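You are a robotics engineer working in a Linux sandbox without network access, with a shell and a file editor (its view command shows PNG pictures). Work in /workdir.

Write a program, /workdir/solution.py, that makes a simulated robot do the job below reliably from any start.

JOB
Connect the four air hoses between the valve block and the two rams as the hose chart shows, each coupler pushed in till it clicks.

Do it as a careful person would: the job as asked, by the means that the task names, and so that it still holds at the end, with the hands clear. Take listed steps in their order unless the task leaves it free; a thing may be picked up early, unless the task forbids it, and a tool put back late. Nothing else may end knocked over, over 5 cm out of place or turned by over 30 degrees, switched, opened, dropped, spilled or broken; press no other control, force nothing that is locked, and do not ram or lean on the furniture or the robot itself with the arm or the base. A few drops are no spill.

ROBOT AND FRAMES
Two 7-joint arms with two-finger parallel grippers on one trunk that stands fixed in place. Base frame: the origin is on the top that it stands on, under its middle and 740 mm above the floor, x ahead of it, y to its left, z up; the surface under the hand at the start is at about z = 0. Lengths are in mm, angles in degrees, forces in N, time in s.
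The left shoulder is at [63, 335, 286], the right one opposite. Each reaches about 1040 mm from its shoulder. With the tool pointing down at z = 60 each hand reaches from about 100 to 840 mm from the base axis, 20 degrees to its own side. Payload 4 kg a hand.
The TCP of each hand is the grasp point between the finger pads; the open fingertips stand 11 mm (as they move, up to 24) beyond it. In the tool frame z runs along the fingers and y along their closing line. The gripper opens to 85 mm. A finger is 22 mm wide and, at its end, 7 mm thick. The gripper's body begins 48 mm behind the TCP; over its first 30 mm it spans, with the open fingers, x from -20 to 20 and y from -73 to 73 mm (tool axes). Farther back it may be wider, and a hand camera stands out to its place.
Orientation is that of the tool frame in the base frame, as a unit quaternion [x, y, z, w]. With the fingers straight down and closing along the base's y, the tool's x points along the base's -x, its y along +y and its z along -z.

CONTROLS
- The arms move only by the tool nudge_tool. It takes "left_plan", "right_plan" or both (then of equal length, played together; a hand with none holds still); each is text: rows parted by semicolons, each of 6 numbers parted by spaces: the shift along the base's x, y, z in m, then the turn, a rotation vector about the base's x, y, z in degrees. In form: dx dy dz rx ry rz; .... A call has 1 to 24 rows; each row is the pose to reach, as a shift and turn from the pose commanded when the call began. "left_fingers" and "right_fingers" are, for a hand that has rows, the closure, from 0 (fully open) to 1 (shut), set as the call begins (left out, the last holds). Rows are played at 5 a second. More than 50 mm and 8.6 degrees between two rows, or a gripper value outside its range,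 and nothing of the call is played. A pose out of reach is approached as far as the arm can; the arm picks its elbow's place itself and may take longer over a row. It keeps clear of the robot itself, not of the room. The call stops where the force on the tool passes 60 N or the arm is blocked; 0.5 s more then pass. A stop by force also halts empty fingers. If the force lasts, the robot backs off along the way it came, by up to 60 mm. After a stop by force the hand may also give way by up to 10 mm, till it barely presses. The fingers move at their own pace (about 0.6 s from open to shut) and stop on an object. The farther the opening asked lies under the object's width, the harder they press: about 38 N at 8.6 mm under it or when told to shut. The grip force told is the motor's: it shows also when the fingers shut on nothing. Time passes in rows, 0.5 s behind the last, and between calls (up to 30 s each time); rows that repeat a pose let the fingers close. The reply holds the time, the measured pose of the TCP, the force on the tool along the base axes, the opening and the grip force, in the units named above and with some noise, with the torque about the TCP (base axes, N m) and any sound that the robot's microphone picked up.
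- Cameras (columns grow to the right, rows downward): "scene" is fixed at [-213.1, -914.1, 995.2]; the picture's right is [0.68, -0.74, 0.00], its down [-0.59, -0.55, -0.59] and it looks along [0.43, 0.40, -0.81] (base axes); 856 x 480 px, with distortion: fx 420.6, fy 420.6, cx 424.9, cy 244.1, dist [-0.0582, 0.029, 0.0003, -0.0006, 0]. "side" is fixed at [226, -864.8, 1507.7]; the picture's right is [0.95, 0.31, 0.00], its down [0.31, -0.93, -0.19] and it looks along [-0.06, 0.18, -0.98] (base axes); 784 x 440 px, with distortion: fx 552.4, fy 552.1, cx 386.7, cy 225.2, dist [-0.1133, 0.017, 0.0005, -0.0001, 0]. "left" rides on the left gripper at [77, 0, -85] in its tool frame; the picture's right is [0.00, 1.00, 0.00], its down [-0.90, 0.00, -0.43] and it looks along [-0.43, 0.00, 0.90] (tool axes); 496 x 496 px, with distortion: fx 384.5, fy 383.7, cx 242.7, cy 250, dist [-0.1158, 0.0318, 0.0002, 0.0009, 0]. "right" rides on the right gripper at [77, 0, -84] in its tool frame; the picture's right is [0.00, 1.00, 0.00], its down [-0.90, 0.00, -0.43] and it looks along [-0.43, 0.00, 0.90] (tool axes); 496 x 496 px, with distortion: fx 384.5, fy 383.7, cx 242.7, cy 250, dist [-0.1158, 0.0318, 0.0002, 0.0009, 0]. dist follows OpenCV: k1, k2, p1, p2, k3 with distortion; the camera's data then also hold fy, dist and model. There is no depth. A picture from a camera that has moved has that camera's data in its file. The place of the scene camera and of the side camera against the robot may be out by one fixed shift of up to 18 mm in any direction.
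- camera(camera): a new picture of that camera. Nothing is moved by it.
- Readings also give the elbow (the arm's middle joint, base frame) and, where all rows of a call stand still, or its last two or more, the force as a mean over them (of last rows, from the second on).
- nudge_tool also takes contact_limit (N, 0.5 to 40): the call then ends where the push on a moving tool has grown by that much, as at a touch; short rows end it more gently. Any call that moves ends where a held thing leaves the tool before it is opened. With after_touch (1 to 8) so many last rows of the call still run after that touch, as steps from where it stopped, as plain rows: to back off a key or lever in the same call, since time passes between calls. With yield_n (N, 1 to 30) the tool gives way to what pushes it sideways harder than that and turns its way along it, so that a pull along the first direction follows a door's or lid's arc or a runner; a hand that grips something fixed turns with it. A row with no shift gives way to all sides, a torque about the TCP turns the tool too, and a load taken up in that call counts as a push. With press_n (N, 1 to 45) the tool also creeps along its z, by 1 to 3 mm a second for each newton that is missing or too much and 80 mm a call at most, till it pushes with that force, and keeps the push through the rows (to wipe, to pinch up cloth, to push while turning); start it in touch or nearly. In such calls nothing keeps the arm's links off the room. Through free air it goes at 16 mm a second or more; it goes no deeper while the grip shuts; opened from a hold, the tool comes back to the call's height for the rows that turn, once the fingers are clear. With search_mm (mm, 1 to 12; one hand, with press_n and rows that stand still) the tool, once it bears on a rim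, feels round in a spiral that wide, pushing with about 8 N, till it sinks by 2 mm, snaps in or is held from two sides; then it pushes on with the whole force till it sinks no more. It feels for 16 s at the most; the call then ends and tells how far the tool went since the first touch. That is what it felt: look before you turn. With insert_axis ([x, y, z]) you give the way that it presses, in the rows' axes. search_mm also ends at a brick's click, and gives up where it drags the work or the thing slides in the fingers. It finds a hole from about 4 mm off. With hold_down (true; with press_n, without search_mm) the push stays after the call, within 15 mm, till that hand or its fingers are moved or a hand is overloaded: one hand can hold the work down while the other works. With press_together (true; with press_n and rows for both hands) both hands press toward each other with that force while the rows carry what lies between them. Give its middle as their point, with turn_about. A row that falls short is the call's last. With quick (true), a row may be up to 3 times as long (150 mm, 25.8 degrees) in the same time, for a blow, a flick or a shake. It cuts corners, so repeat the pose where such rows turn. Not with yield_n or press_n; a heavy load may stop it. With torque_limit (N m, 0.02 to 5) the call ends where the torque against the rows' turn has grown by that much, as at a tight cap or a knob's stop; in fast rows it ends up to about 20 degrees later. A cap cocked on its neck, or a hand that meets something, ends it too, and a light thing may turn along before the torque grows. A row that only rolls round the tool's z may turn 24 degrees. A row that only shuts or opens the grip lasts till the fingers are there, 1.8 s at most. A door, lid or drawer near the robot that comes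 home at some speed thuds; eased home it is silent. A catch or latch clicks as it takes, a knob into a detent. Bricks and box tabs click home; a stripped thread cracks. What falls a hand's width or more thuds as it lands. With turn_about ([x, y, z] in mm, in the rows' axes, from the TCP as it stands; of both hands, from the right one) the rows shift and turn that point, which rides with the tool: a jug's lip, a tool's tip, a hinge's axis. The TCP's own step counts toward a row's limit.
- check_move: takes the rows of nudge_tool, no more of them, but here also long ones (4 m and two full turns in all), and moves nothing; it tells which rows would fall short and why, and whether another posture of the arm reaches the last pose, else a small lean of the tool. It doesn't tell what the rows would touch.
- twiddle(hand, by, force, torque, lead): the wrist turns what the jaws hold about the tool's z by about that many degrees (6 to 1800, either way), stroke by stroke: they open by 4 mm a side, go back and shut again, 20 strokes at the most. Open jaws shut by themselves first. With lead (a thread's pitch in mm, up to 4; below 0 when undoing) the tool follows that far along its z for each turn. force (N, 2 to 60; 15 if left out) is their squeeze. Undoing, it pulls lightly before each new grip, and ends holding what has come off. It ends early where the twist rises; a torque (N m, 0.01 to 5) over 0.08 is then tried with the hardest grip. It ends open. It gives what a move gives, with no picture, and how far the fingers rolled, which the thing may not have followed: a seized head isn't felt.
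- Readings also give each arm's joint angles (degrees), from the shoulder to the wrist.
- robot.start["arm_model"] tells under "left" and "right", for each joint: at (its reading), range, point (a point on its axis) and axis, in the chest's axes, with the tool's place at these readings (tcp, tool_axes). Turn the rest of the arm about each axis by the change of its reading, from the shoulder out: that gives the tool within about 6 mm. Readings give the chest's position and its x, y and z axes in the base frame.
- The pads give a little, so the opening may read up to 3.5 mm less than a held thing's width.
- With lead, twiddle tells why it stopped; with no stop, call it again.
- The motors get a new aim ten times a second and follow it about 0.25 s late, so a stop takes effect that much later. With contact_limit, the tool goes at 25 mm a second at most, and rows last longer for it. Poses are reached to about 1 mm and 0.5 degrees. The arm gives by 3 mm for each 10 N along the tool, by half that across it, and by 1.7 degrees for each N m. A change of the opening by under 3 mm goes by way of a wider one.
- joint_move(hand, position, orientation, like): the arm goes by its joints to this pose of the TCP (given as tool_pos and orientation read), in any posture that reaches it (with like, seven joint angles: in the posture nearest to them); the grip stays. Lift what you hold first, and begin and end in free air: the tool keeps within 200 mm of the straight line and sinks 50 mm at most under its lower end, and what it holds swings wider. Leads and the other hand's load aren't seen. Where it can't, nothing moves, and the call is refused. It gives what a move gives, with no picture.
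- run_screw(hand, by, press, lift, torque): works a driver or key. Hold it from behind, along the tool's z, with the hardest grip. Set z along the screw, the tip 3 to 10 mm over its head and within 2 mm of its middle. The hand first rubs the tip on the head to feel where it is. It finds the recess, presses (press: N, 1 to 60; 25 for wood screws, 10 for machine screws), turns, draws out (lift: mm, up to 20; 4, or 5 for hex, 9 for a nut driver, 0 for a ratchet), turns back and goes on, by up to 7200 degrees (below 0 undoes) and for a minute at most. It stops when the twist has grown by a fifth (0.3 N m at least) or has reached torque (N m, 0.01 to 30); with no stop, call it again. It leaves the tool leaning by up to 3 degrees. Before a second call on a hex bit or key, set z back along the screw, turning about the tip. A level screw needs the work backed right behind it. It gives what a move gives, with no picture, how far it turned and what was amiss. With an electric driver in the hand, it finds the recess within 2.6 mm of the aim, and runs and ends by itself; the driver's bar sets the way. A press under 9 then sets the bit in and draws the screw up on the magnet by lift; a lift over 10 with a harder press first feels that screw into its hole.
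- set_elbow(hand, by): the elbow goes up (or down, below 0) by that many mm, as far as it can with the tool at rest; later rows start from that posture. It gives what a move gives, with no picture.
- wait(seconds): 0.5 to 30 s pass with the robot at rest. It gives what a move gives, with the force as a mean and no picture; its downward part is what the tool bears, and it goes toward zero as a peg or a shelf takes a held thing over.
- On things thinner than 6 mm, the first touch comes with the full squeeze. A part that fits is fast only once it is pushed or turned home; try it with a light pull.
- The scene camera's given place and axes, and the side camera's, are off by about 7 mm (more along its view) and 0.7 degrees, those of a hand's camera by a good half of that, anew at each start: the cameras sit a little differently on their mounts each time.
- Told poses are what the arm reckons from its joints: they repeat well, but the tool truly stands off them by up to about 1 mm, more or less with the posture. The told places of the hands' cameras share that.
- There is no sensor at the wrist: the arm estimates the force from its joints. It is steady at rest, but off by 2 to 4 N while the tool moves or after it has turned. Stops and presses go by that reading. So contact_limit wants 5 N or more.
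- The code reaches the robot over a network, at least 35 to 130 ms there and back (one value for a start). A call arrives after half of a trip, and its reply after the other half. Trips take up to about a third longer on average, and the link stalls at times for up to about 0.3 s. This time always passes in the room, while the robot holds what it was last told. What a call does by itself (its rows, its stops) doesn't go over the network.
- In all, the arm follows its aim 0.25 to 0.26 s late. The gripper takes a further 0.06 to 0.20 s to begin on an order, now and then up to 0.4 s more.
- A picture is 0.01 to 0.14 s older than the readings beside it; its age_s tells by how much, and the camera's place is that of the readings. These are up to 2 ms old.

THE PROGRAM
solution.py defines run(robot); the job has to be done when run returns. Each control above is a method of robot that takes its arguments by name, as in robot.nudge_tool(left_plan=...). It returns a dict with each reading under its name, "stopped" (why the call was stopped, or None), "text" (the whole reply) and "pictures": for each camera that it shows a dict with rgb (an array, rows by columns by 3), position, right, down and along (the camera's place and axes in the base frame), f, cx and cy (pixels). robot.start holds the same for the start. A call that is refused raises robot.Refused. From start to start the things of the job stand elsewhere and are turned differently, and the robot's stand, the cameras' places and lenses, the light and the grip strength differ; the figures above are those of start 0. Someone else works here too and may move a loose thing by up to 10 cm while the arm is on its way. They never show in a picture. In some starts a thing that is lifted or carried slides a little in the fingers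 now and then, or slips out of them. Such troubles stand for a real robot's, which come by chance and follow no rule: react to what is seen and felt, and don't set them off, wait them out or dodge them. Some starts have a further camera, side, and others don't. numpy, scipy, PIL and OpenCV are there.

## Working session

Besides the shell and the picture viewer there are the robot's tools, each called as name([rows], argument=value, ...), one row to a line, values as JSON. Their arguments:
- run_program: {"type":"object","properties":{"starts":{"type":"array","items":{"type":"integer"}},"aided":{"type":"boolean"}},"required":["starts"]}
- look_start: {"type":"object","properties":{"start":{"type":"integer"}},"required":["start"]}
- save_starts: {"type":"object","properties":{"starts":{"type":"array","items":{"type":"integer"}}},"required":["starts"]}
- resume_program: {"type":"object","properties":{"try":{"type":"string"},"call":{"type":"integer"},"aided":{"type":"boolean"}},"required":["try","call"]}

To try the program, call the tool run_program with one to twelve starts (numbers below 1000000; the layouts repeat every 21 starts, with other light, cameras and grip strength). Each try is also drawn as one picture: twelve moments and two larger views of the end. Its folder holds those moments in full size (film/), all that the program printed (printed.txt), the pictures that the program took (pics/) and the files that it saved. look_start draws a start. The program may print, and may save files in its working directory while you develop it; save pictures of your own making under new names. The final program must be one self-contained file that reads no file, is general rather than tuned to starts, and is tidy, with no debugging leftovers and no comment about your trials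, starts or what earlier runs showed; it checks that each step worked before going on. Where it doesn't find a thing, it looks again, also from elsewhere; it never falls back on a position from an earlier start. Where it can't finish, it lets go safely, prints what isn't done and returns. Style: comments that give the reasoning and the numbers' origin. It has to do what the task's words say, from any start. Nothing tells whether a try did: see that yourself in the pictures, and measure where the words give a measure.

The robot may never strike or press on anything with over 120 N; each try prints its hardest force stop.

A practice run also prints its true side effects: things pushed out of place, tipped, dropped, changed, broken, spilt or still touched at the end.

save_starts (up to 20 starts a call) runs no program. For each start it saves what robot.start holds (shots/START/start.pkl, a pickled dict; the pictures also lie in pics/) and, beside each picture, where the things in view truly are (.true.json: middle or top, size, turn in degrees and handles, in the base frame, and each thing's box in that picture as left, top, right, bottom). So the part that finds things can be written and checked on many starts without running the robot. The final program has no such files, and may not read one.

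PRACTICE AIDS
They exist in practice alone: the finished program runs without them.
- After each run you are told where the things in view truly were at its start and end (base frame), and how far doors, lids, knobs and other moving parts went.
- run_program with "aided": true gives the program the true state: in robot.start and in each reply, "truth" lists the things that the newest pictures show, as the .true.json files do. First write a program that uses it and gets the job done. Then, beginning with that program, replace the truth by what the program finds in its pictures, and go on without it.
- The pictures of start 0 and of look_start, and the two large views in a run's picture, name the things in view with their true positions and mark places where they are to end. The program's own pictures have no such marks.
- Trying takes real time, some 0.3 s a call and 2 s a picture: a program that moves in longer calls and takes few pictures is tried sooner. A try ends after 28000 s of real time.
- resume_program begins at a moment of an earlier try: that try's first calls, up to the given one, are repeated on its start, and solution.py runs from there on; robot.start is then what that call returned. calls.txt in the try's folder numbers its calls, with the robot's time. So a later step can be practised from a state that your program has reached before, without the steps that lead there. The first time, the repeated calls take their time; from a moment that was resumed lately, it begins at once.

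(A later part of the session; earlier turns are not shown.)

run_program(starts=[231,232,234,236,238,239,241,242,243,245,247,248])

```text
start 231: the program ran to its end; ended at 671 s after 259 calls; force stops 0; side effects: none; picture: runs/030_start231/film.png
truly, at the start (base frame, mm): blue air hose middle [224.0, -239.0, 7.0]; blue coupler middle [229.0, -57.0, 8.0], turned 2.0 degrees; blue coupler middle [179.0, -415.0, 8.0], turned 176.0 degrees; orange air hose middle [292.0, -769.0, 4.0]; orange coupler middle [299.0, -575.0, 8.0], turned -3.0 degrees; orange coupler middle [272.0, -961.0, 8.0], turned 175.0 degrees; green air hose middle [89.0, -711.0, 4.0]; green coupler middle [35.0, -504.0, 8.0], turned 14.0 degrees; green coupler middle [130.0, -920.0, 8.0], turned -168.0 degrees; yellow air hose middle [222.0, -393.0, 4.0]; yellow coupler middle [200.0, -201.0, 8.0], turned 4.0 degrees; yellow coupler middle [233.0, -587.0, 8.0], turned -177.0 degrees; hose chart middle [499.0, -531.0, 183.0], turned -93.0 degrees; star cookie middle [435.0, 75.0, 14.0], turned -60.0 degrees; star cookie middle [325.0, 60.0, 14.0], turned 9.0 degrees; sugar topper middle [315.0, 145.0, 31.0], turned -90.0 degrees
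truly, at the end (base frame, mm): blue air hose middle [210.0, -443.0, 31.0]; blue coupler middle [309.0, -402.0, 40.0], turned -87.0 degrees; blue coupler middle [309.0, -483.0, 40.0], turned -90.0 degrees; orange air hose middle [213.0, -613.0, 26.0]; orange coupler middle [309.0, -527.0, 40.0], turned -87.0 degrees; orange coupler middle [309.0, -698.0, 40.0], turned -88.0 degrees; green air hose middle [215.0, -446.0, 29.0]; green coupler middle [309.0, -318.0, 40.0], turned 90.0 degrees; green coupler middle [309.0, -572.0, 40.0], turned 102.0 degrees; yellow air hose middle [212.0, -700.0, 24.0]; yellow coupler middle [309.0, -782.0, 40.0], turned -120.0 degrees; yellow coupler middle [309.0, -618.0, 39.0], turned -102.0 degrees; hose chart middle [499.0, -531.0, 183.0], turned -93.0 degrees
yellow hose: connected to valve 4
yellow hose: connected to nozzle ram B
orange hose: connected to nozzle ram A
orange hose: connected to valve 2
green hose: connected to valve 3
green hose: connected to dose ram A
blue hose: connected to dose ram B
blue hose: connected to valve 1
All four hoses are connected.

start 232: the program ran to its end; ended at 675 s after 264 calls; force stops 0; side effects: none; picture: runs/030_start232/film.png
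truly, at the start (base frame, mm): blue air hose middle [155.0, -244.0, 4.0]; blue coupler middle [122.0, -63.0, 8.0], turned 9.0 degrees; blue coupler middle [176.0, -426.0, 8.0], turned -172.0 degrees; orange air hose middle [296.0, -733.0, 4.0]; orange coupler middle [304.0, -539.0, 8.0], turned -3.0 degrees; orange coupler middle [276.0, -925.0, 8.0], turned 175.0 degrees; green air hose middle [155.0, -727.0, 4.0]; green coupler middle [118.0, -516.0, 8.0], turned 9.0 degrees; green coupler middle [177.0, -939.0, 8.0], turned -173.0 degrees; yellow air hose middle [271.0, -326.0, 4.0]; yellow coupler middle [302.0, -135.0, 8.0], turned -10.0 degrees; yellow coupler middle [227.0, -514.0, 8.0], turned 168.0 degrees; star cookie middle [435.0, 125.0, 14.0], turned -60.0 degrees; star cookie middle [325.0, 110.0, 14.0], turned 9.0 degrees; sugar topper middle [315.0, 195.0, 31.0], turned -90.0 degrees; fondant ring middle [240.0, 95.0, 14.0], turned -90.0 degrees
truly, at the end (base frame, mm): blue air hose middle [211.0, -396.0, 29.0]; blue coupler middle [309.0, -433.0, 40.0], turned -93.0 degrees; blue coupler middle [309.0, -352.0, 40.0], turned -88.0 degrees; orange air hose middle [212.0, -563.0, 27.0]; orange coupler middle [309.0, -648.0, 40.0], turned 86.0 degrees; orange coupler middle [309.0, -478.0, 40.0], turned -91.0 degrees; green air hose middle [215.0, -395.0, 27.0]; green coupler middle [309.0, -268.0, 40.0], turned 92.0 degrees; green coupler middle [309.0, -523.0, 40.0], turned -94.0 degrees; yellow air hose middle [212.0, -650.0, 26.0]; yellow coupler middle [309.0, -568.0, 40.0], turned -89.0 degrees; yellow coupler middle [309.0, -732.0, 40.0], turned -87.0 degrees; hose chart middle [542.0, -562.0, 183.0], turned -102.0 degrees
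yellow hose: connected to valve 4
yellow hose: connected to nozzle ram B
orange hose: connected to valve 2
orange hose: connected to nozzle ram A
green hose: connected to valve 3
green hose: connected to dose ram A
blue hose: connected to valve 1
blue hose: connected to dose ram B
All four hoses are connected.

start 234: the program ran to its end; ended at 703 s after 268 calls; force stops 0; side effects: none; picture: runs/030_start234/film.png
truly, at the start (base frame, mm): blue air hose middle [293.0, -245.0, 4.0]; blue coupler middle [283.0, -62.0, 8.0], turned 2.0 degrees; blue coupler middle [291.0, -429.0, 8.0], turned -180.0 degrees; orange air hose middle [240.0, -709.0, 4.0]; orange coupler middle [230.0, -516.0, 8.0], turned 2.0 degrees; orange coupler middle [237.0, -903.0, 8.0], turned -180.0 degrees; green air hose middle [181.0, -647.0, 4.0]; green coupler middle [186.0, -433.0, 8.0], turned -2.0 degrees; green coupler middle [161.0, -859.0, 8.0], turned 176.0 degrees; yellow air hose middle [229.0, -185.0, 4.0]; yellow coupler middle [206.0, 7.0, 8.0], turned 6.0 degrees; yellow coupler middle [239.0, -378.0, 8.0], turned -176.0 degrees; hose chart middle [541.0, -390.0, 183.0], turned -86.0 degrees; star cookie middle [435.0, 175.0, 14.0], turned -60.0 degrees; star cookie middle [325.0, 160.0, 14.0], turned 9.0 degrees; fondant ring middle [240.0, 145.0, 14.0], turned -90.0 degrees
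truly, at the end (base frame, mm): blue air hose middle [212.0, -346.0, 23.0]; blue coupler middle [309.0, -383.0, 40.0], turned -91.0 degrees; blue coupler middle [309.0, -302.0, 40.0], turned -91.0 degrees; orange air hose middle [213.0, -513.0, 25.0]; orange coupler middle [309.0, -428.0, 40.0], turned -77.0 degrees; orange coupler middle [309.0, -598.0, 40.0], turned -91.0 degrees; green air hose middle [214.0, -346.0, 29.0]; green coupler middle [309.0, -218.0, 40.0], turned 88.0 degrees; green coupler middle [309.0, -473.0, 40.0], turned -93.0 degrees; yellow air hose middle [211.0, -600.0, 30.0]; yellow coupler middle [309.0, -518.0, 40.0], turned -89.0 degrees; yellow coupler middle [309.0, -682.0, 40.0], turned -91.0 degrees
orange hose: connected to valve 2
orange hose: connected to nozzle ram A
yellow hose: connected to valve 4
yellow hose: connected to nozzle ram B
blue hose: connected to valve 1
blue hose: connected to dose ram B
green hose: connected to valve 3
green hose: connected to dose ram A
All four hoses are connected.

start 236: the program ran to its end; ended at 767 s after 293 calls; force stops 0; side effects: none; picture: runs/030_start236/film.png
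truly, at the start (base frame, mm): blue air hose middle [131.0, -340.0, 7.0]; blue coupler middle [169.0, -162.0, 8.0], turned -15.0 degrees; blue coupler middle [56.0, -505.0, 9.0], turned 146.0 degrees; orange air hose middle [287.0, -759.0, 4.0]; orange coupler middle [310.0, -567.0, 8.0], turned -8.0 degrees; orange coupler middle [252.0, -949.0, 8.0], turned 171.0 degrees; green air hose middle [126.0, -636.0, 5.0]; green coupler middle [67.0, -434.0, 9.0], turned -133.0 degrees; green coupler middle [130.0, -847.0, 8.0], turned -3.0 degrees; yellow air hose middle [181.0, -308.0, 4.0]; yellow coupler middle [119.0, -124.0, 8.0], turned 18.0 degrees; yellow coupler middle [231.0, -495.0, 8.0], turned -164.0 degrees; star cookie middle [435.0, 125.0, 14.0], turned -60.0 degrees; star cookie middle [325.0, 110.0, 14.0], turned 9.0 degrees; pastry board middle [355.0, 195.0, 4.0], turned -90.0 degrees; star cookie middle [430.0, 265.0, 14.0], turned -37.0 degrees
truly, at the end (base frame, mm): blue air hose middle [212.0, -396.0, 29.0]; blue coupler middle [309.0, -352.0, 40.0], turned 89.0 degrees; blue coupler middle [309.0, -433.0, 40.0], turned 92.0 degrees; orange air hose middle [213.0, -563.0, 25.0]; orange coupler middle [309.0, -478.0, 40.0], turned 83.0 degrees; orange coupler middle [309.0, -648.0, 40.0], turned -92.0 degrees; green air hose middle [215.0, -395.0, 26.0]; green coupler middle [309.0, -268.0, 40.0], turned 90.0 degrees; green coupler middle [309.0, -523.0, 40.0], turned 92.0 degrees; yellow air hose middle [212.0, -649.0, 24.0]; yellow coupler middle [309.0, -732.0, 40.0], turned 92.0 degrees; yellow coupler middle [309.0, -568.0, 40.0], turned -91.0 degrees; hose chart middle [546.0, -563.0, 183.0], turned -98.0 degrees
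yellow hose: connected to valve 4
yellow hose: it did not click in
yellow hose: connected to nozzle ram B
orange hose: connected to nozzle ram A
orange hose: connected to valve 2
green hose: connected to valve 3
green hose: connected to dose ram A
blue hose: connected to valve 1
blue hose: connected to dose ram B
All four hoses are connected.

start 238: the program ran to its end; ended at 691 s after 289 calls; force stops 0; side effects: none; picture: runs/030_start238/film.png
truly, at the start (base frame, mm): blue air hose middle [233.0, -395.0, 4.0]; blue coupler middle [166.0, -224.0, 8.0], turned 20.0 degrees; blue coupler middle [288.0, -570.0, 8.0], turned -161.0 degrees; orange air hose middle [120.0, -736.0, 4.0]; orange coupler middle [95.0, -544.0, 8.0], turned 7.0 degrees; orange coupler middle [133.0, -929.0, 8.0], turned -175.0 degrees; green air hose middle [256.0, -757.0, 4.0]; green coupler middle [190.0, -554.0, 8.0], turned 17.0 degrees; green coupler middle [308.0, -964.0, 8.0], turned -165.0 degrees; yellow air hose middle [279.0, -267.0, 5.0]; yellow coupler middle [316.0, -77.0, 8.0], turned 167.0 degrees; yellow coupler middle [233.0, -455.0, 8.0], turned -26.0 degrees; star cookie middle [435.0, 75.0, 14.0], turned -60.0 degrees; star cookie middle [325.0, 60.0, 14.0], turned 9.0 degrees; sugar topper middle [315.0, 145.0, 31.0], turned -90.0 degrees; pastry board middle [355.0, 145.0, 4.0], turned -90.0 degrees
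truly, at the end (base frame, mm): blue air hose middle [210.0, -443.0, 30.0]; blue coupler middle [309.0, -402.0, 40.0], turned -83.0 degrees; blue coupler middle [309.0, -483.0, 40.0], turned -91.0 degrees; orange air hose middle [213.0, -612.0, 24.0]; orange coupler middle [309.0, -527.0, 40.0], turned -86.0 degrees; orange coupler middle [309.0, -698.0, 40.0], turned -93.0 degrees; green air hose middle [214.0, -446.0, 28.0]; green coupler middle [309.0, -318.0, 40.0], turned 126.0 degrees; green coupler middle [309.0, -573.0, 40.0], turned -90.0 degrees; yellow air hose middle [212.0, -700.0, 29.0]; yellow coupler middle [309.0, -617.0, 40.0], turned 89.0 degrees; yellow coupler middle [309.0, -782.0, 40.0], turned 83.0 degrees; hose chart middle [541.0, -560.0, 183.0], turned -91.0 degrees
orange hose: connected to valve 2
orange hose: connected to nozzle ram A
yellow hose: connected to valve 4
yellow hose: connected to nozzle ram B
green hose: connected to valve 3
green hose: connected to dose ram A
blue hose: shifted for a better grip
blue hose: connected to dose ram B
blue hose: connected to valve 1
All four hoses are connected.

start 239: the program ran to its end; ended at 755 s after 284 calls; force stops 0; side effects: none; picture: runs/030_start239/film.png
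truly, at the start (base frame, mm): blue air hose middle [119.0, -359.0, 4.0]; blue coupler middle [140.0, -177.0, 8.0], turned -8.0 degrees; blue coupler middle [86.0, -539.0, 8.0], turned 171.0 degrees; orange air hose middle [272.0, -792.0, 6.0]; orange coupler middle [100.0, -707.0, 8.0], turned -120.0 degrees; orange coupler middle [458.0, -843.0, 8.0], turned 76.0 degrees; green air hose middle [172.0, -723.0, 4.0]; green coupler middle [249.0, -523.0, 8.0], turned -24.0 degrees; green coupler middle [90.0, -920.0, 8.0], turned 159.0 degrees; yellow air hose middle [258.0, -238.0, 4.0]; yellow coupler middle [254.0, -45.0, 8.0], turned 0.0 degrees; yellow coupler middle [250.0, -432.0, 8.0], turned 179.0 degrees; hose chart middle [552.0, -523.0, 183.0], turned -89.0 degrees; star cookie middle [435.0, 125.0, 14.0], turned -60.0 degrees; star cookie middle [325.0, 110.0, 14.0], turned 9.0 degrees; pastry board middle [355.0, 195.0, 4.0], turned -90.0 degrees
truly, at the end (base frame, mm): blue air hose middle [212.0, -395.0, 26.0]; blue coupler middle [309.0, -433.0, 40.0], turned -91.0 degrees; blue coupler middle [309.0, -352.0, 40.0], turned -90.0 degrees; orange air hose middle [212.0, -563.0, 28.0]; orange coupler middle [309.0, -478.0, 40.0], turned -79.0 degrees; orange coupler middle [309.0, -648.0, 40.0], turned -91.0 degrees; green air hose middle [215.0, -395.0, 23.0]; green coupler middle [309.0, -523.0, 40.0], turned -89.0 degrees; green coupler middle [309.0, -268.0, 40.0], turned -90.0 degrees; yellow air hose middle [211.0, -649.0, 31.0]; yellow coupler middle [309.0, -568.0, 40.0], turned -85.0 degrees; yellow coupler middle [309.0, -732.0, 40.0], turned -89.0 degrees; hose chart middle [552.0, -523.0, 183.0], turned -89.0 degrees
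green hose: connected to valve 3
green hose: connected to dose ram A
orange hose: connected to valve 2
orange hose: connected to nozzle ram A
yellow hose: connected to valve 4
yellow hose: connected to nozzle ram B
blue hose: shifted for a better grip
blue hose: connected to valve 1
blue hose: connected to dose ram B
All four hoses are connected.

start 241: the program ran to its end; ended at 725 s after 267 calls; force stops 0; side effects: none; picture: runs/030_start241/film.png
truly, at the start (base frame, mm): blue air hose middle [239.0, -228.0, 4.0]; blue coupler middle [289.0, -51.0, 8.0], turned -17.0 degrees; blue coupler middle [177.0, -401.0, 8.0], turned 161.0 degrees; orange air hose middle [265.0, -679.0, 4.0]; orange coupler middle [303.0, -489.0, 8.0], turned -12.0 degrees; orange coupler middle [215.0, -866.0, 8.0], turned 166.0 degrees; green air hose middle [122.0, -675.0, 4.0]; green coupler middle [88.0, -464.0, 8.0], turned 8.0 degrees; green coupler middle [141.0, -888.0, 8.0], turned -174.0 degrees; yellow air hose middle [298.0, -209.0, 4.0]; yellow coupler middle [339.0, -20.0, 8.0], turned -18.0 degrees; yellow coupler middle [267.0, -400.0, 8.0], turned 175.0 degrees; hose chart middle [543.0, -553.0, 183.0], turned -76.0 degrees; star cookie middle [435.0, 125.0, 14.0], turned -60.0 degrees; star cookie middle [325.0, 110.0, 14.0], turned 9.0 degrees; sugar topper middle [315.0, 195.0, 31.0], turned -90.0 degrees
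truly, at the end (base frame, mm): blue air hose middle [211.0, -396.0, 28.0]; blue coupler middle [309.0, -433.0, 40.0], turned 120.0 degrees; blue coupler middle [309.0, -352.0, 40.0], turned -91.0 degrees; orange air hose middle [212.0, -563.0, 26.0]; orange coupler middle [309.0, -648.0, 40.0], turned -89.0 degrees; orange coupler middle [309.0, -478.0, 40.0], turned -100.0 degrees; green air hose middle [215.0, -395.0, 26.0]; green coupler middle [309.0, -268.0, 40.0], turned 89.0 degrees; green coupler middle [309.0, -523.0, 40.0], turned -93.0 degrees; yellow air hose middle [211.0, -651.0, 26.0]; yellow coupler middle [309.0, -568.0, 39.0], turned -77.0 degrees; yellow coupler middle [309.0, -732.0, 40.0], turned -86.0 degrees; hose chart middle [543.0, -553.0, 183.0], turned -76.0 degrees
yellow hose: connected to valve 4
yellow hose: connected to nozzle ram B
orange hose: connected to valve 2
orange hose: connected to nozzle ram A
green hose: connected to valve 3
green hose: connected to dose ram A
blue hose: connected to valve 1
blue hose: connected to dose ram B
All four hoses are connected.

start 242: the program ran to its end; ended at 713 s after 262 calls; force stops 0; side effects: none; picture: runs/030_start242/film.png
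truly, at the start (base frame, mm): blue air hose middle [302.0, -354.0, 4.0]; blue coupler middle [292.0, -170.0, 8.0], turned 1.0 degrees; blue coupler middle [305.0, -537.0, 8.0], turned -178.0 degrees; orange air hose middle [288.0, -632.0, 4.0]; orange coupler middle [286.0, -439.0, 8.0], turned -4.0 degrees; orange coupler middle [289.0, -826.0, 8.0], turned -179.0 degrees; green air hose middle [188.0, -733.0, 4.0]; green coupler middle [240.0, -526.0, 8.0], turned -15.0 degrees; green coupler middle [122.0, -936.0, 8.0], turned 163.0 degrees; yellow air hose middle [172.0, -335.0, 4.0]; yellow coupler middle [168.0, -142.0, 8.0], turned 0.0 degrees; yellow coupler middle [164.0, -528.0, 8.0], turned 178.0 degrees; hose chart middle [518.0, -533.0, 183.0], turned -82.0 degrees; star cookie middle [435.0, 125.0, 14.0], turned -60.0 degrees; star cookie middle [325.0, 110.0, 14.0], turned 9.0 degrees
truly, at the end (base frame, mm): blue air hose middle [212.0, -395.0, 23.0]; blue coupler middle [309.0, -433.0, 40.0], turned 98.0 degrees; blue coupler middle [309.0, -352.0, 40.0], turned -90.0 degrees; orange air hose middle [212.0, -562.0, 28.0]; orange coupler middle [309.0, -648.0, 40.0], turned 81.0 degrees; orange coupler middle [309.0, -478.0, 40.0], turned -93.0 degrees; green air hose middle [214.0, -395.0, 29.0]; green coupler middle [309.0, -268.0, 40.0], turned 90.0 degrees; green coupler middle [309.0, -523.0, 40.0], turned -91.0 degrees; yellow air hose middle [211.0, -650.0, 27.0]; yellow coupler middle [309.0, -567.0, 40.0], turned -90.0 degrees; yellow coupler middle [309.0, -732.0, 40.0], turned -88.0 degrees; hose chart middle [518.0, -533.0, 183.0], turned -82.0 degrees
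yellow hose: connected to nozzle ram B
yellow hose: connected to valve 4
orange hose: connected to valve 2
orange hose: connected to nozzle ram A
blue hose: connected to valve 1
blue hose: connected to dose ram B
green hose: connected to valve 3
green hose: connected to dose ram A
All four hoses are connected.

start 243: the program ran to its end; ended at 564 s after 243 calls; force stops 0; side effects: none; picture: runs/030_start243/film.png
truly, at the start (base frame, mm): blue air hose middle [377.0, 112.0, 4.0]; blue coupler middle [262.0, -31.0, 8.0], turned 140.0 degrees; blue coupler middle [502.0, 247.0, 8.0], turned -42.0 degrees; orange air hose middle [565.0, 504.0, 4.0]; orange coupler middle [445.0, 352.0, 8.0], turned 141.0 degrees; orange coupler middle [695.0, 648.0, 8.0], turned -41.0 degrees; green air hose middle [513.0, 347.0, 4.0]; green coupler middle [398.0, 166.0, 8.0], turned 147.0 degrees; green coupler middle [638.0, 519.0, 8.0], turned -35.0 degrees; yellow air hose middle [243.0, 228.0, 4.0]; yellow coupler middle [122.0, 77.0, 8.0], turned 140.0 degrees; yellow coupler middle [374.0, 370.0, 8.0], turned -42.0 degrees; hose chart middle [264.0, 576.0, 183.0], turned 37.0 degrees
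truly, at the end (base frame, mm): blue air hose middle [339.0, 213.0, 28.0]; blue coupler middle [242.0, 255.0, 40.0], turned -128.0 degrees; blue coupler middle [299.0, 313.0, 40.0], turned 45.0 degrees; orange air hose middle [460.0, 336.0, 26.0]; orange coupler middle [331.0, 345.0, 40.0], turned 49.0 degrees; orange coupler middle [451.0, 465.0, 40.0], turned 45.0 degrees; green air hose middle [341.0, 219.0, 32.0]; green coupler middle [183.0, 196.0, 40.0], turned 46.0 degrees; green coupler middle [363.0, 376.0, 40.0], turned 44.0 degrees; yellow air hose middle [522.0, 396.0, 30.0]; yellow coupler middle [511.0, 524.0, 40.0], turned 44.0 degrees; yellow coupler middle [394.0, 408.0, 40.0], turned 45.0 degrees; hose chart middle [264.0, 576.0, 183.0], turned 37.0 degrees
orange hose: connected to valve 2
orange hose: connected to nozzle ram A
blue hose: connected to dose ram B
blue hose: connected to valve 1
yellow hose: connected to nozzle ram B
yellow hose: connected to valve 4
green hose: connected to valve 3
green hose: connected to dose ram A
All four hoses are connected.

start 245: the program ran to its end; ended at 881 s after 309 calls; force stops 0; side effects: none; picture: runs/030_start245/film.png
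truly, at the start (base frame, mm): blue air hose middle [198.0, -239.0, 4.0]; blue coupler middle [240.0, -62.0, 8.0], turned 170.0 degrees; blue coupler middle [119.0, -404.0, 8.0], turned -29.0 degrees; orange air hose middle [256.0, -760.0, 4.0]; orange coupler middle [261.0, -566.0, 8.0], turned -2.0 degrees; orange coupler middle [238.0, -953.0, 8.0], turned 176.0 degrees; green air hose middle [18.0, -660.0, 4.0]; green coupler middle [1.0, -447.0, 8.0], turned 3.0 degrees; green coupler middle [19.0, -873.0, 8.0], turned -179.0 degrees; yellow air hose middle [187.0, -289.0, 7.0]; yellow coupler middle [123.0, -106.0, 8.0], turned 16.0 degrees; yellow coupler middle [243.0, -474.0, 8.0], turned -161.0 degrees; hose chart middle [506.0, -602.0, 183.0], turned -94.0 degrees; star cookie middle [385.0, 75.0, 14.0], turned -60.0 degrees; star cookie middle [275.0, 60.0, 14.0], turned 9.0 degrees; star cookie middle [380.0, 215.0, 14.0], turned -37.0 degrees
truly, at the end (base frame, mm): blue air hose middle [162.0, -442.0, 22.0]; blue coupler middle [259.0, -402.0, 39.0], turned 84.0 degrees; blue coupler middle [259.0, -483.0, 40.0], turned 123.0 degrees; orange air hose middle [162.0, -613.0, 28.0]; orange coupler middle [259.0, -528.0, 40.0], turned -90.0 degrees; orange coupler middle [259.0, -698.0, 40.0], turned -91.0 degrees; green air hose middle [165.0, -448.0, 30.0]; green coupler middle [259.0, -572.0, 40.0], turned -91.0 degrees; green coupler middle [259.0, -319.0, 40.0], turned 92.0 degrees; yellow air hose middle [160.0, -700.0, 32.0]; yellow coupler middle [259.0, -618.0, 40.0], turned -90.0 degrees; yellow coupler middle [259.0, -782.0, 40.0], turned -90.0 degrees; hose chart middle [506.0, -602.0, 183.0], turned -94.0 degrees
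orange hose: connected to nozzle ram A
orange hose: connected to valve 2
yellow hose: connected to valve 4
yellow hose: connected to nozzle ram B
blue hose: connected to dose ram B
blue hose: connected to valve 1
green hose: shifted for a better grip
green hose: connected to valve 3
green hose: connected to dose ram A
All four hoses are connected.

start 247: the program ran to its end; ended at 691 s after 287 calls; force stops 0; side effects: none; picture: runs/030_start247/film.png
truly, at the start (base frame, mm): blue air hose middle [249.0, -419.0, 4.0]; blue coupler middle [193.0, -244.0, 8.0], turned 17.0 degrees; blue coupler middle [293.0, -598.0, 8.0], turned -165.0 degrees; orange air hose middle [155.0, -681.0, 7.0]; orange coupler middle [210.0, -495.0, 8.0], turned -20.0 degrees; orange coupler middle [98.0, -866.0, 8.0], turned 164.0 degrees; green air hose middle [185.0, -692.0, 4.0]; green coupler middle [132.0, -486.0, 8.0], turned 12.0 degrees; green coupler middle [210.0, -903.0, 8.0], turned -177.0 degrees; yellow air hose middle [200.0, -385.0, 4.0]; yellow coupler middle [148.0, -198.0, 8.0], turned 14.0 degrees; yellow coupler middle [236.0, -575.0, 8.0], turned -170.0 degrees; star cookie middle [435.0, 75.0, 14.0], turned -60.0 degrees; star cookie middle [325.0, 60.0, 14.0], turned 9.0 degrees; pastry board middle [355.0, 145.0, 4.0], turned -90.0 degrees; sugar topper middle [315.0, 145.0, 31.0], turned -90.0 degrees
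truly, at the end (base frame, mm): blue air hose middle [210.0, -443.0, 32.0]; blue coupler middle [309.0, -402.0, 40.0], turned 65.0 degrees; blue coupler middle [309.0, -483.0, 40.0], turned -86.0 degrees; orange air hose middle [211.0, -613.0, 30.0]; orange coupler middle [309.0, -528.0, 40.0], turned -90.0 degrees; orange coupler middle [309.0, -698.0, 40.0], turned -90.0 degrees; green air hose middle [214.0, -445.0, 29.0]; green coupler middle [309.0, -318.0, 40.0], turned 96.0 degrees; green coupler middle [308.0, -572.0, 40.0], turned -16.0 degrees; yellow air hose middle [211.0, -700.0, 28.0]; yellow coupler middle [309.0, -618.0, 40.0], turned -91.0 degrees; yellow coupler middle [309.0, -782.0, 40.0], turned -91.0 degrees; hose chart middle [543.0, -624.0, 183.0], turned -94.0 degrees
yellow hose: connected to nozzle ram B
yellow hose: connected to valve 4
orange hose: connected to valve 2
orange hose: connected to nozzle ram A
green hose: connected to valve 3
green hose: connected to dose ram A
blue hose: shifted for a better grip
blue hose: connected to dose ram B
blue hose: connected to valve 1
All four hoses are connected.

start 248: the program ran to its end; ended at 705 s after 292 calls; force stops 0; side effects: none; picture: runs/030_start248/film.png
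truly, at the start (base frame, mm): blue air hose middle [119.0, -379.0, 4.0]; blue coupler middle [118.0, -195.0, 8.0], turned -1.0 degrees; blue coupler middle [108.0, -562.0, 8.0], turned 178.0 degrees; orange air hose middle [287.0, -648.0, 4.0]; orange coupler middle [287.0, -454.0, 8.0], turned -1.0 degrees; orange coupler middle [275.0, -841.0, 8.0], turned 177.0 degrees; green air hose middle [195.0, -669.0, 4.0]; green coupler middle [178.0, -456.0, 8.0], turned 4.0 degrees; green coupler middle [199.0, -882.0, 8.0], turned -178.0 degrees; yellow air hose middle [268.0, -236.0, 4.0]; yellow coupler middle [288.0, -44.0, 8.0], turned -7.0 degrees; yellow coupler middle [235.0, -427.0, 8.0], turned 171.0 degrees; star cookie middle [435.0, 125.0, 14.0], turned -60.0 degrees; star cookie middle [325.0, 110.0, 14.0], turned 9.0 degrees; sugar topper middle [315.0, 195.0, 31.0], turned -90.0 degrees; fondant ring middle [240.0, 95.0, 14.0], turned -90.0 degrees
truly, at the end (base frame, mm): blue air hose middle [211.0, -396.0, 26.0]; blue coupler middle [309.0, -352.0, 40.0], turned -89.0 degrees; blue coupler middle [309.0, -433.0, 40.0], turned -90.0 degrees; orange air hose middle [212.0, -563.0, 26.0]; orange coupler middle [309.0, -648.0, 40.0], turned -92.0 degrees; orange coupler middle [309.0, -478.0, 40.0], turned -99.0 degrees; green air hose middle [215.0, -395.0, 24.0]; green coupler middle [309.0, -268.0, 40.0], turned -18.0 degrees; green coupler middle [309.0, -523.0, 40.0], turned -99.0 degrees; yellow air hose middle [211.0, -651.0, 26.0]; yellow coupler middle [309.0, -568.0, 40.0], turned -79.0 degrees; yellow coupler middle [309.0, -732.0, 40.0], turned -87.0 degrees
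yellow hose: connected to valve 4
yellow hose: connected to nozzle ram B
orange hose: connected to valve 2
orange hose: connected to nozzle ram A
green hose: connected to valve 3
green hose: connected to dose ram A
blue hose: connected to valve 1
blue hose: connected to dose ram B
All four hoses are connected.
```

View /workdir/runs/030_start236/film.png

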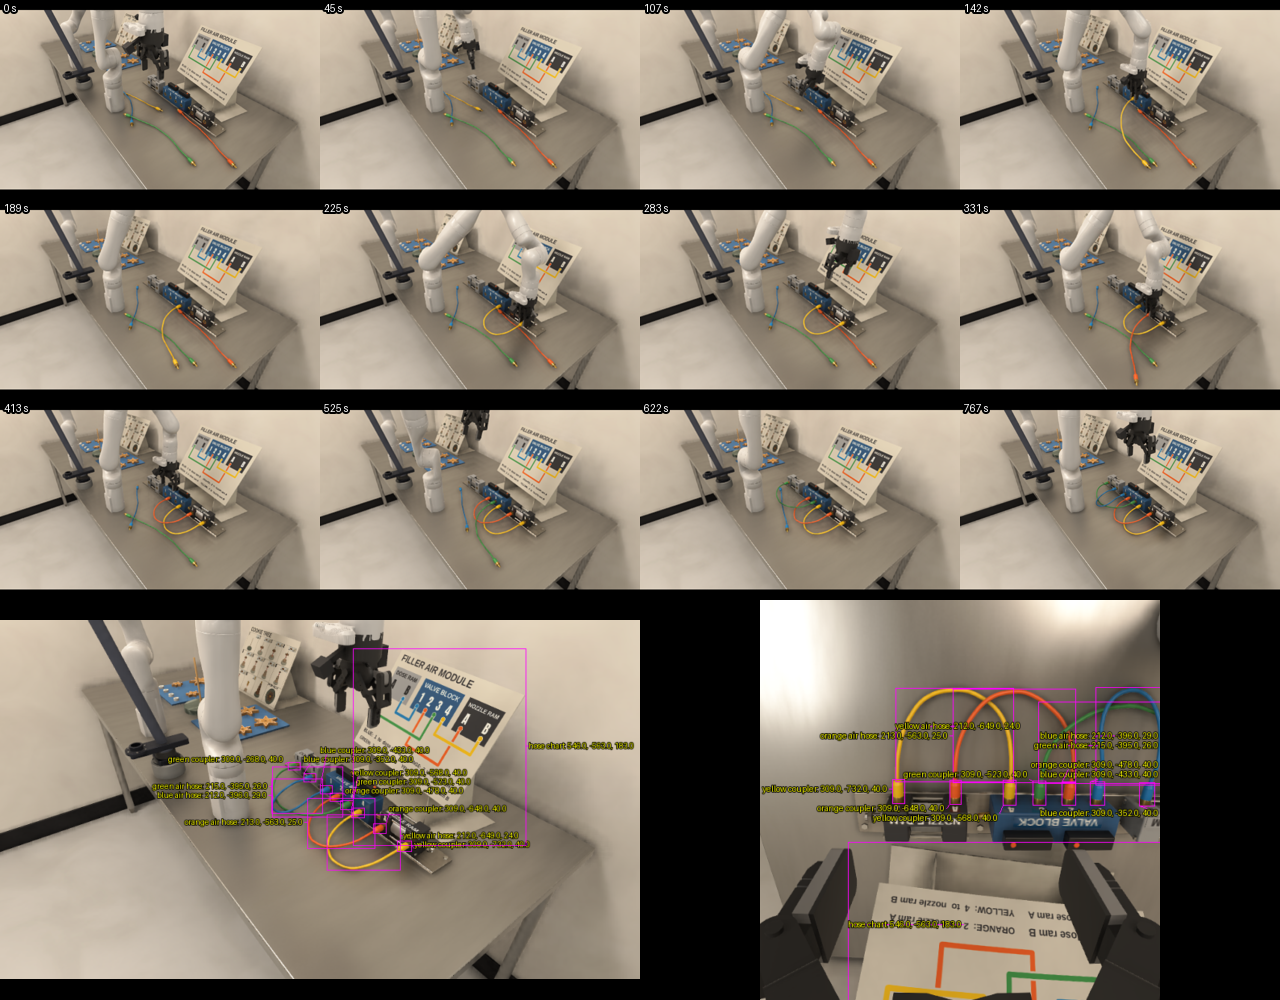

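```bash
cd /workdir; cmp solution.py /tmp/solution_030.py && cmp solution.py runs/030_start236/solution.py && echo "solution.py is the tried file"; grep -nE "^(import|from) " solution.py; python3 - <<'E'
from PIL import Image, ImageDraw
import glob
runs=sorted(glob.glob('runs/030_*'))
im=Image.new('RGB',(6*310,4*310))
for i,r in enumerate(runs):
    fs=sorted(glob.glob(r+'/pics/*_left.png')+glob.glob(r+'/pics/*_right.png'))[-2:]
    for k,f in enumerate(fs):
        a=Image.open(f).resize((310,310)); ImageDraw.Draw(a).text((5,295),r[-3:],fill=(255,0,0)); n=2*i+k; im.paste(a,(n%6*310,n//6*310))
im.save('view/ends030.png')
E
```

```text
solution.py is the tried file
11:import collections
12:import contextlib
13:import copy
14:import functools
15:import itertools
17:import cv2
18:import numpy as np
19:from scipy import ndimage
20:from scipy.optimize import approx_fprime, least_squares
21:from scipy.spatial import cKDTree
22:from scipy.spatial.transform import Rotation
```

View /workdir/view/ends030.png

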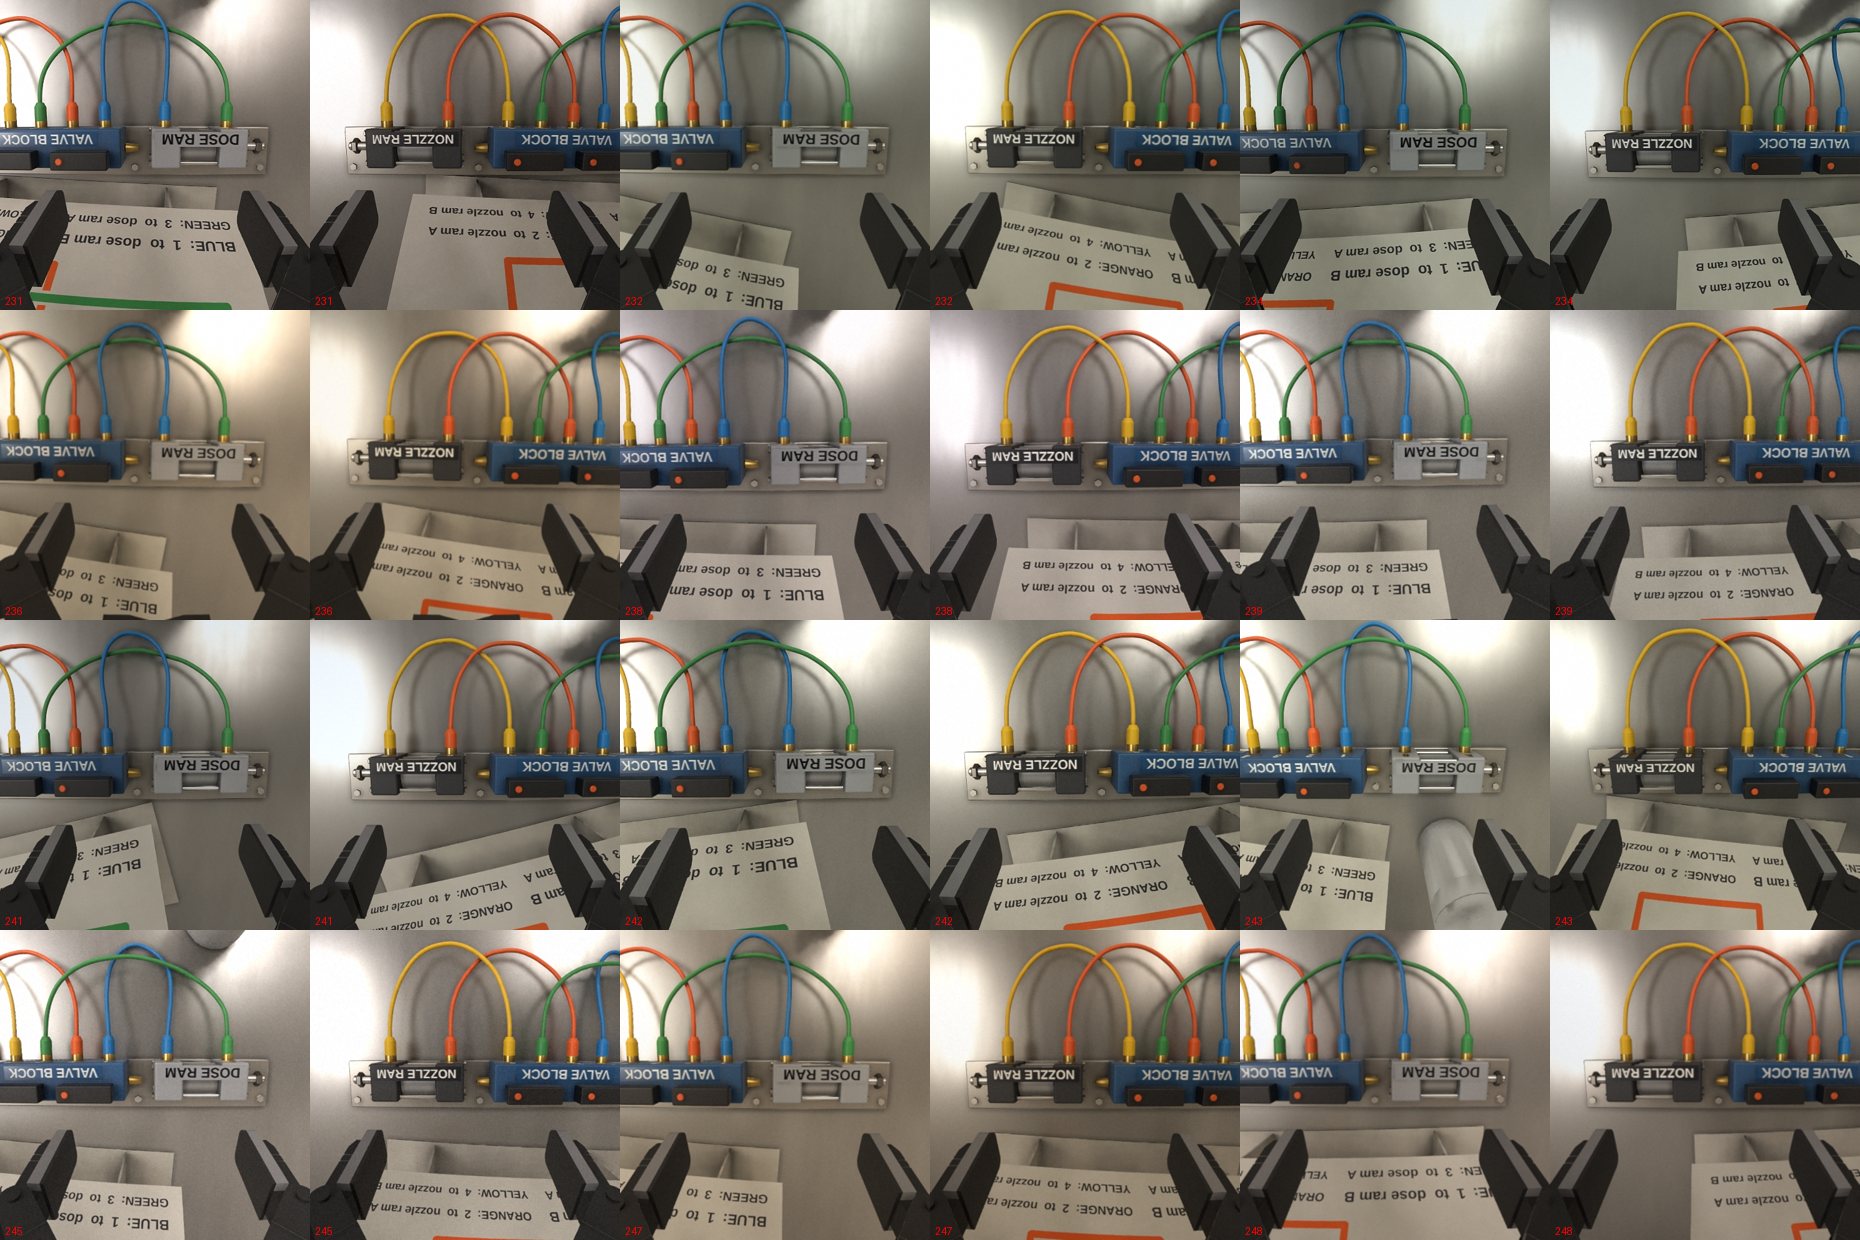

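```bash
cd /workdir; sed -n 60,150p runs/028_start214/calls.txt | awk '{printf "%s:%s:%s ",$1,$2,substr($4,1,3)}'; echo; python3 - <<'E'
from PIL import Image, ImageDraw
import glob
def strip(run,lo,hi):
    fs=[f for f in sorted(glob.glob(run+'/pics/*_right.png')) if lo<=int(f.split('/')[-1][:3])<=hi]
    return fs
fs=strip('runs/028_start214',110,185)[:18]+strip('runs/030_start236',55,110)[-6:]
im=Image.new('RGB',(6*310,4*310))
for n,f in enumerate(fs):
    a=Image.open(f).resize((310,310)); ImageDraw.Draw(a).text((5,295),f[14:17]+' '+f[-13:-10],fill=(255,0,0)); im.paste(a,(n%6*310,n//6*310))
im.save('view/setb.png'); print(len(fs))
E
```

```text
60:200.2:cam 61:205.4:nud 62:206.5:nud 63:207.9:nud 64:209.8:nud 65:211.5:nud 66:218.1:joi 67:224.9:joi 68:227.5:joi 69:228.9:joi 70:229.1:cam 71:230.9:nud 72:232.8:nud 73:234.3:nud 74:235.5:nud 75:237.0:nud 76:238.4:nud 77:239.9:nud 78:244.4:joi 79:244.6:cam 80:248.8:joi 81:248.9:cam 82:252.8:joi 83:252.9:cam 84:265.2:joi 85:268.1:joi 86:272.8:joi 87:272.9:cam 88:274.9:joi 89:275.0:cam 90:282.2:nud 91:283.2:nud 92:284.7:nud 93:286.5:nud 94:288.3:nud 95:290.6:joi 96:293.2:joi 97:296.0:joi 98:299.4:joi 99:301.8:joi 100:303.6:joi 101:304.9:joi 102:308.0:joi 103:312.2:joi 104:312.4:cam 105:314.7:nud 106:316.7:nud 107:318.2:nud 108:319.4:nud 109:320.9:nud 110:322.4:nud 111:323.6:nud 112:327.7:joi 113:327.9:cam 114:331.4:joi 115:331.5:cam 116:335.6:joi 117:335.7:cam 118:341.5:joi 119:344.1:joi 120:346.7:joi 121:350.0:joi 122:352.7:joi 123:356.0:joi 124:356.1:cam 125:358.9:joi 126:359.0:cam 127:363.9:nud 128:365.1:nud 129:367.0:nud 130:368.5:nud 131:370.7:nud 132:371.8:nud 133:372.7:nud 134:374.4:nud 135:376.1:nud 136:377.6:nud 137:379.0:nud 138:385.4:joi 139:385.5:cam 140:390.0:joi 141:390.2:cam 142:397.0:joi 143:397.2:cam 144:403.1:joi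 145:405.7:joi 146:405.9:cam 147:408.3:joi 148:408.4:cam 149:410.3:nud 150:412.1:nud 
18
```

View /workdir/view/setb.png

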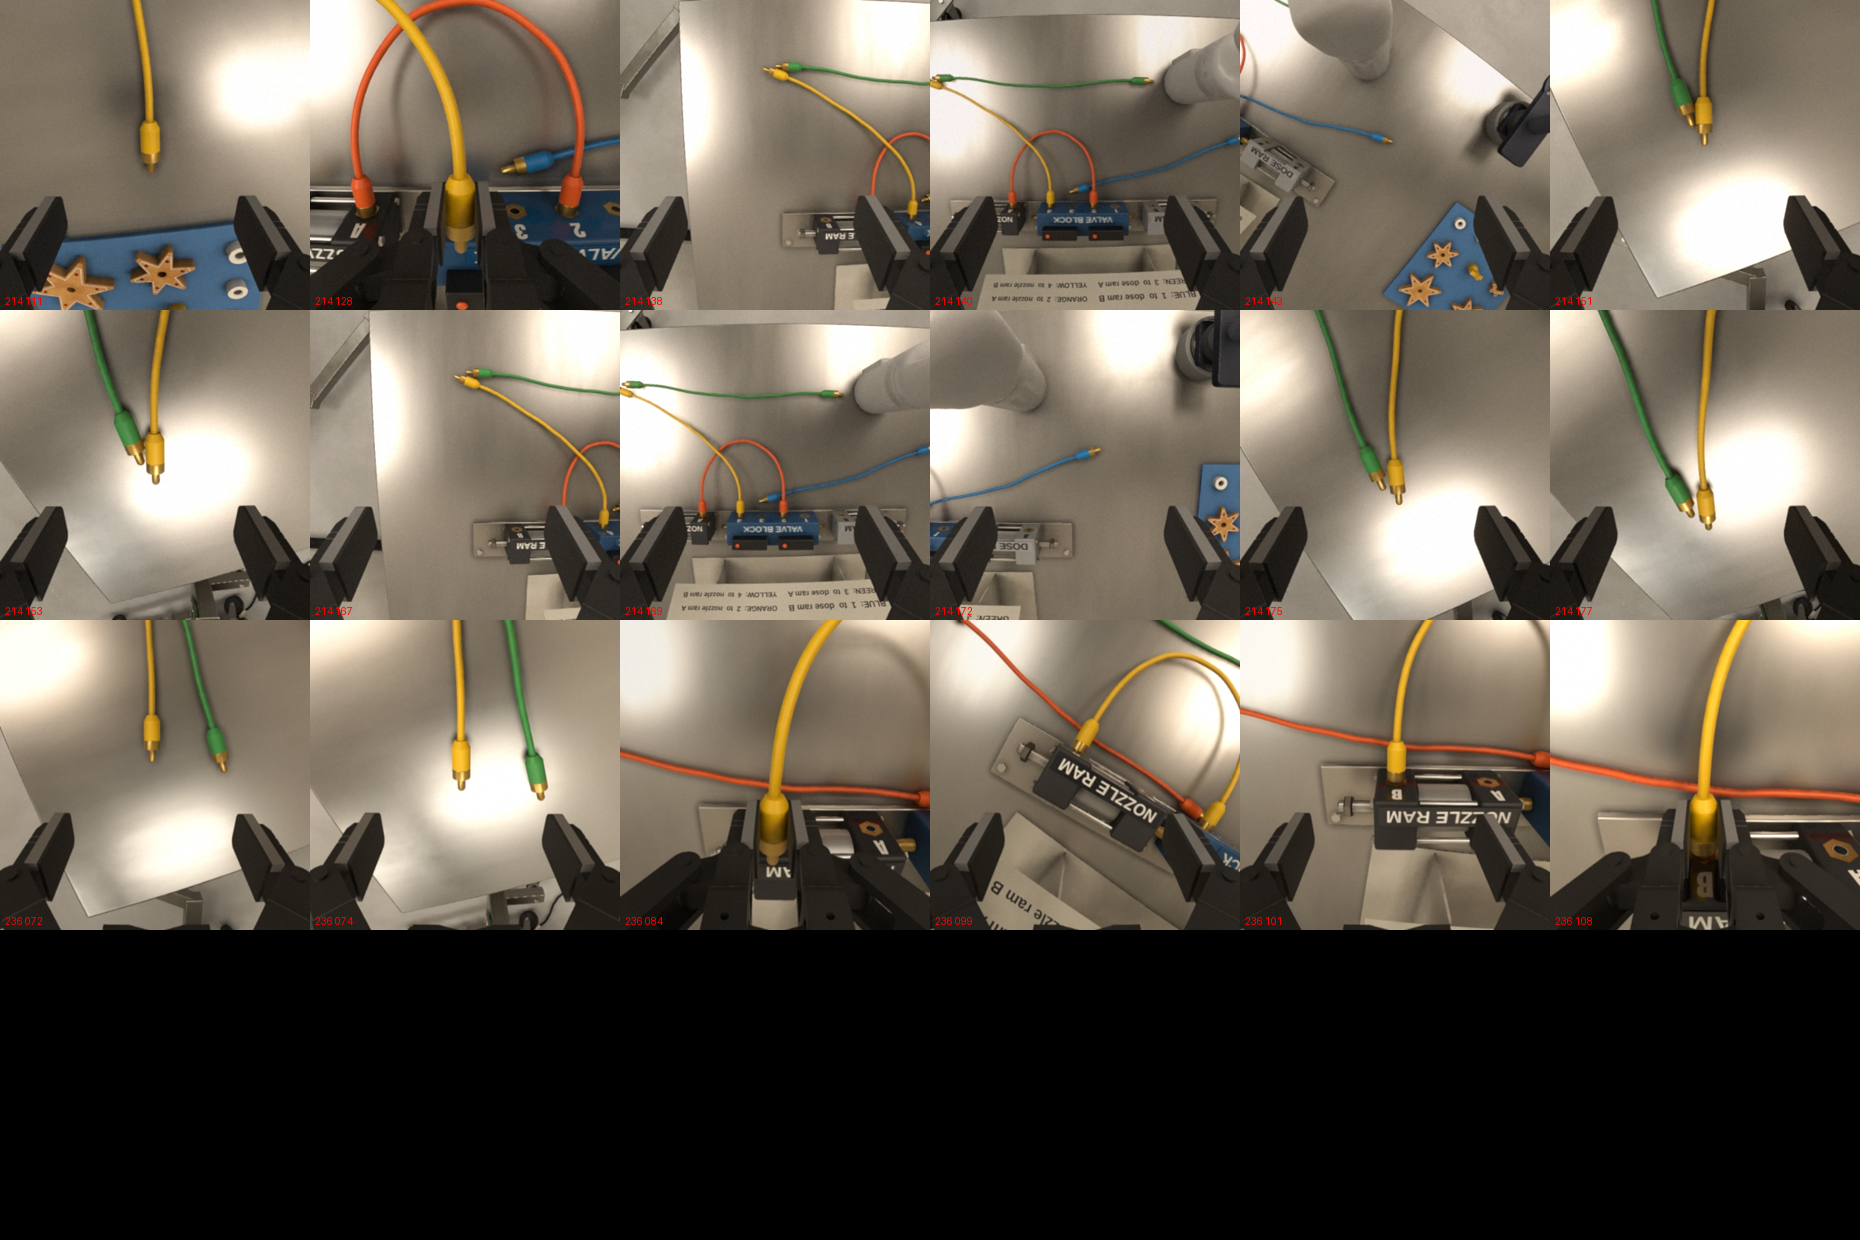

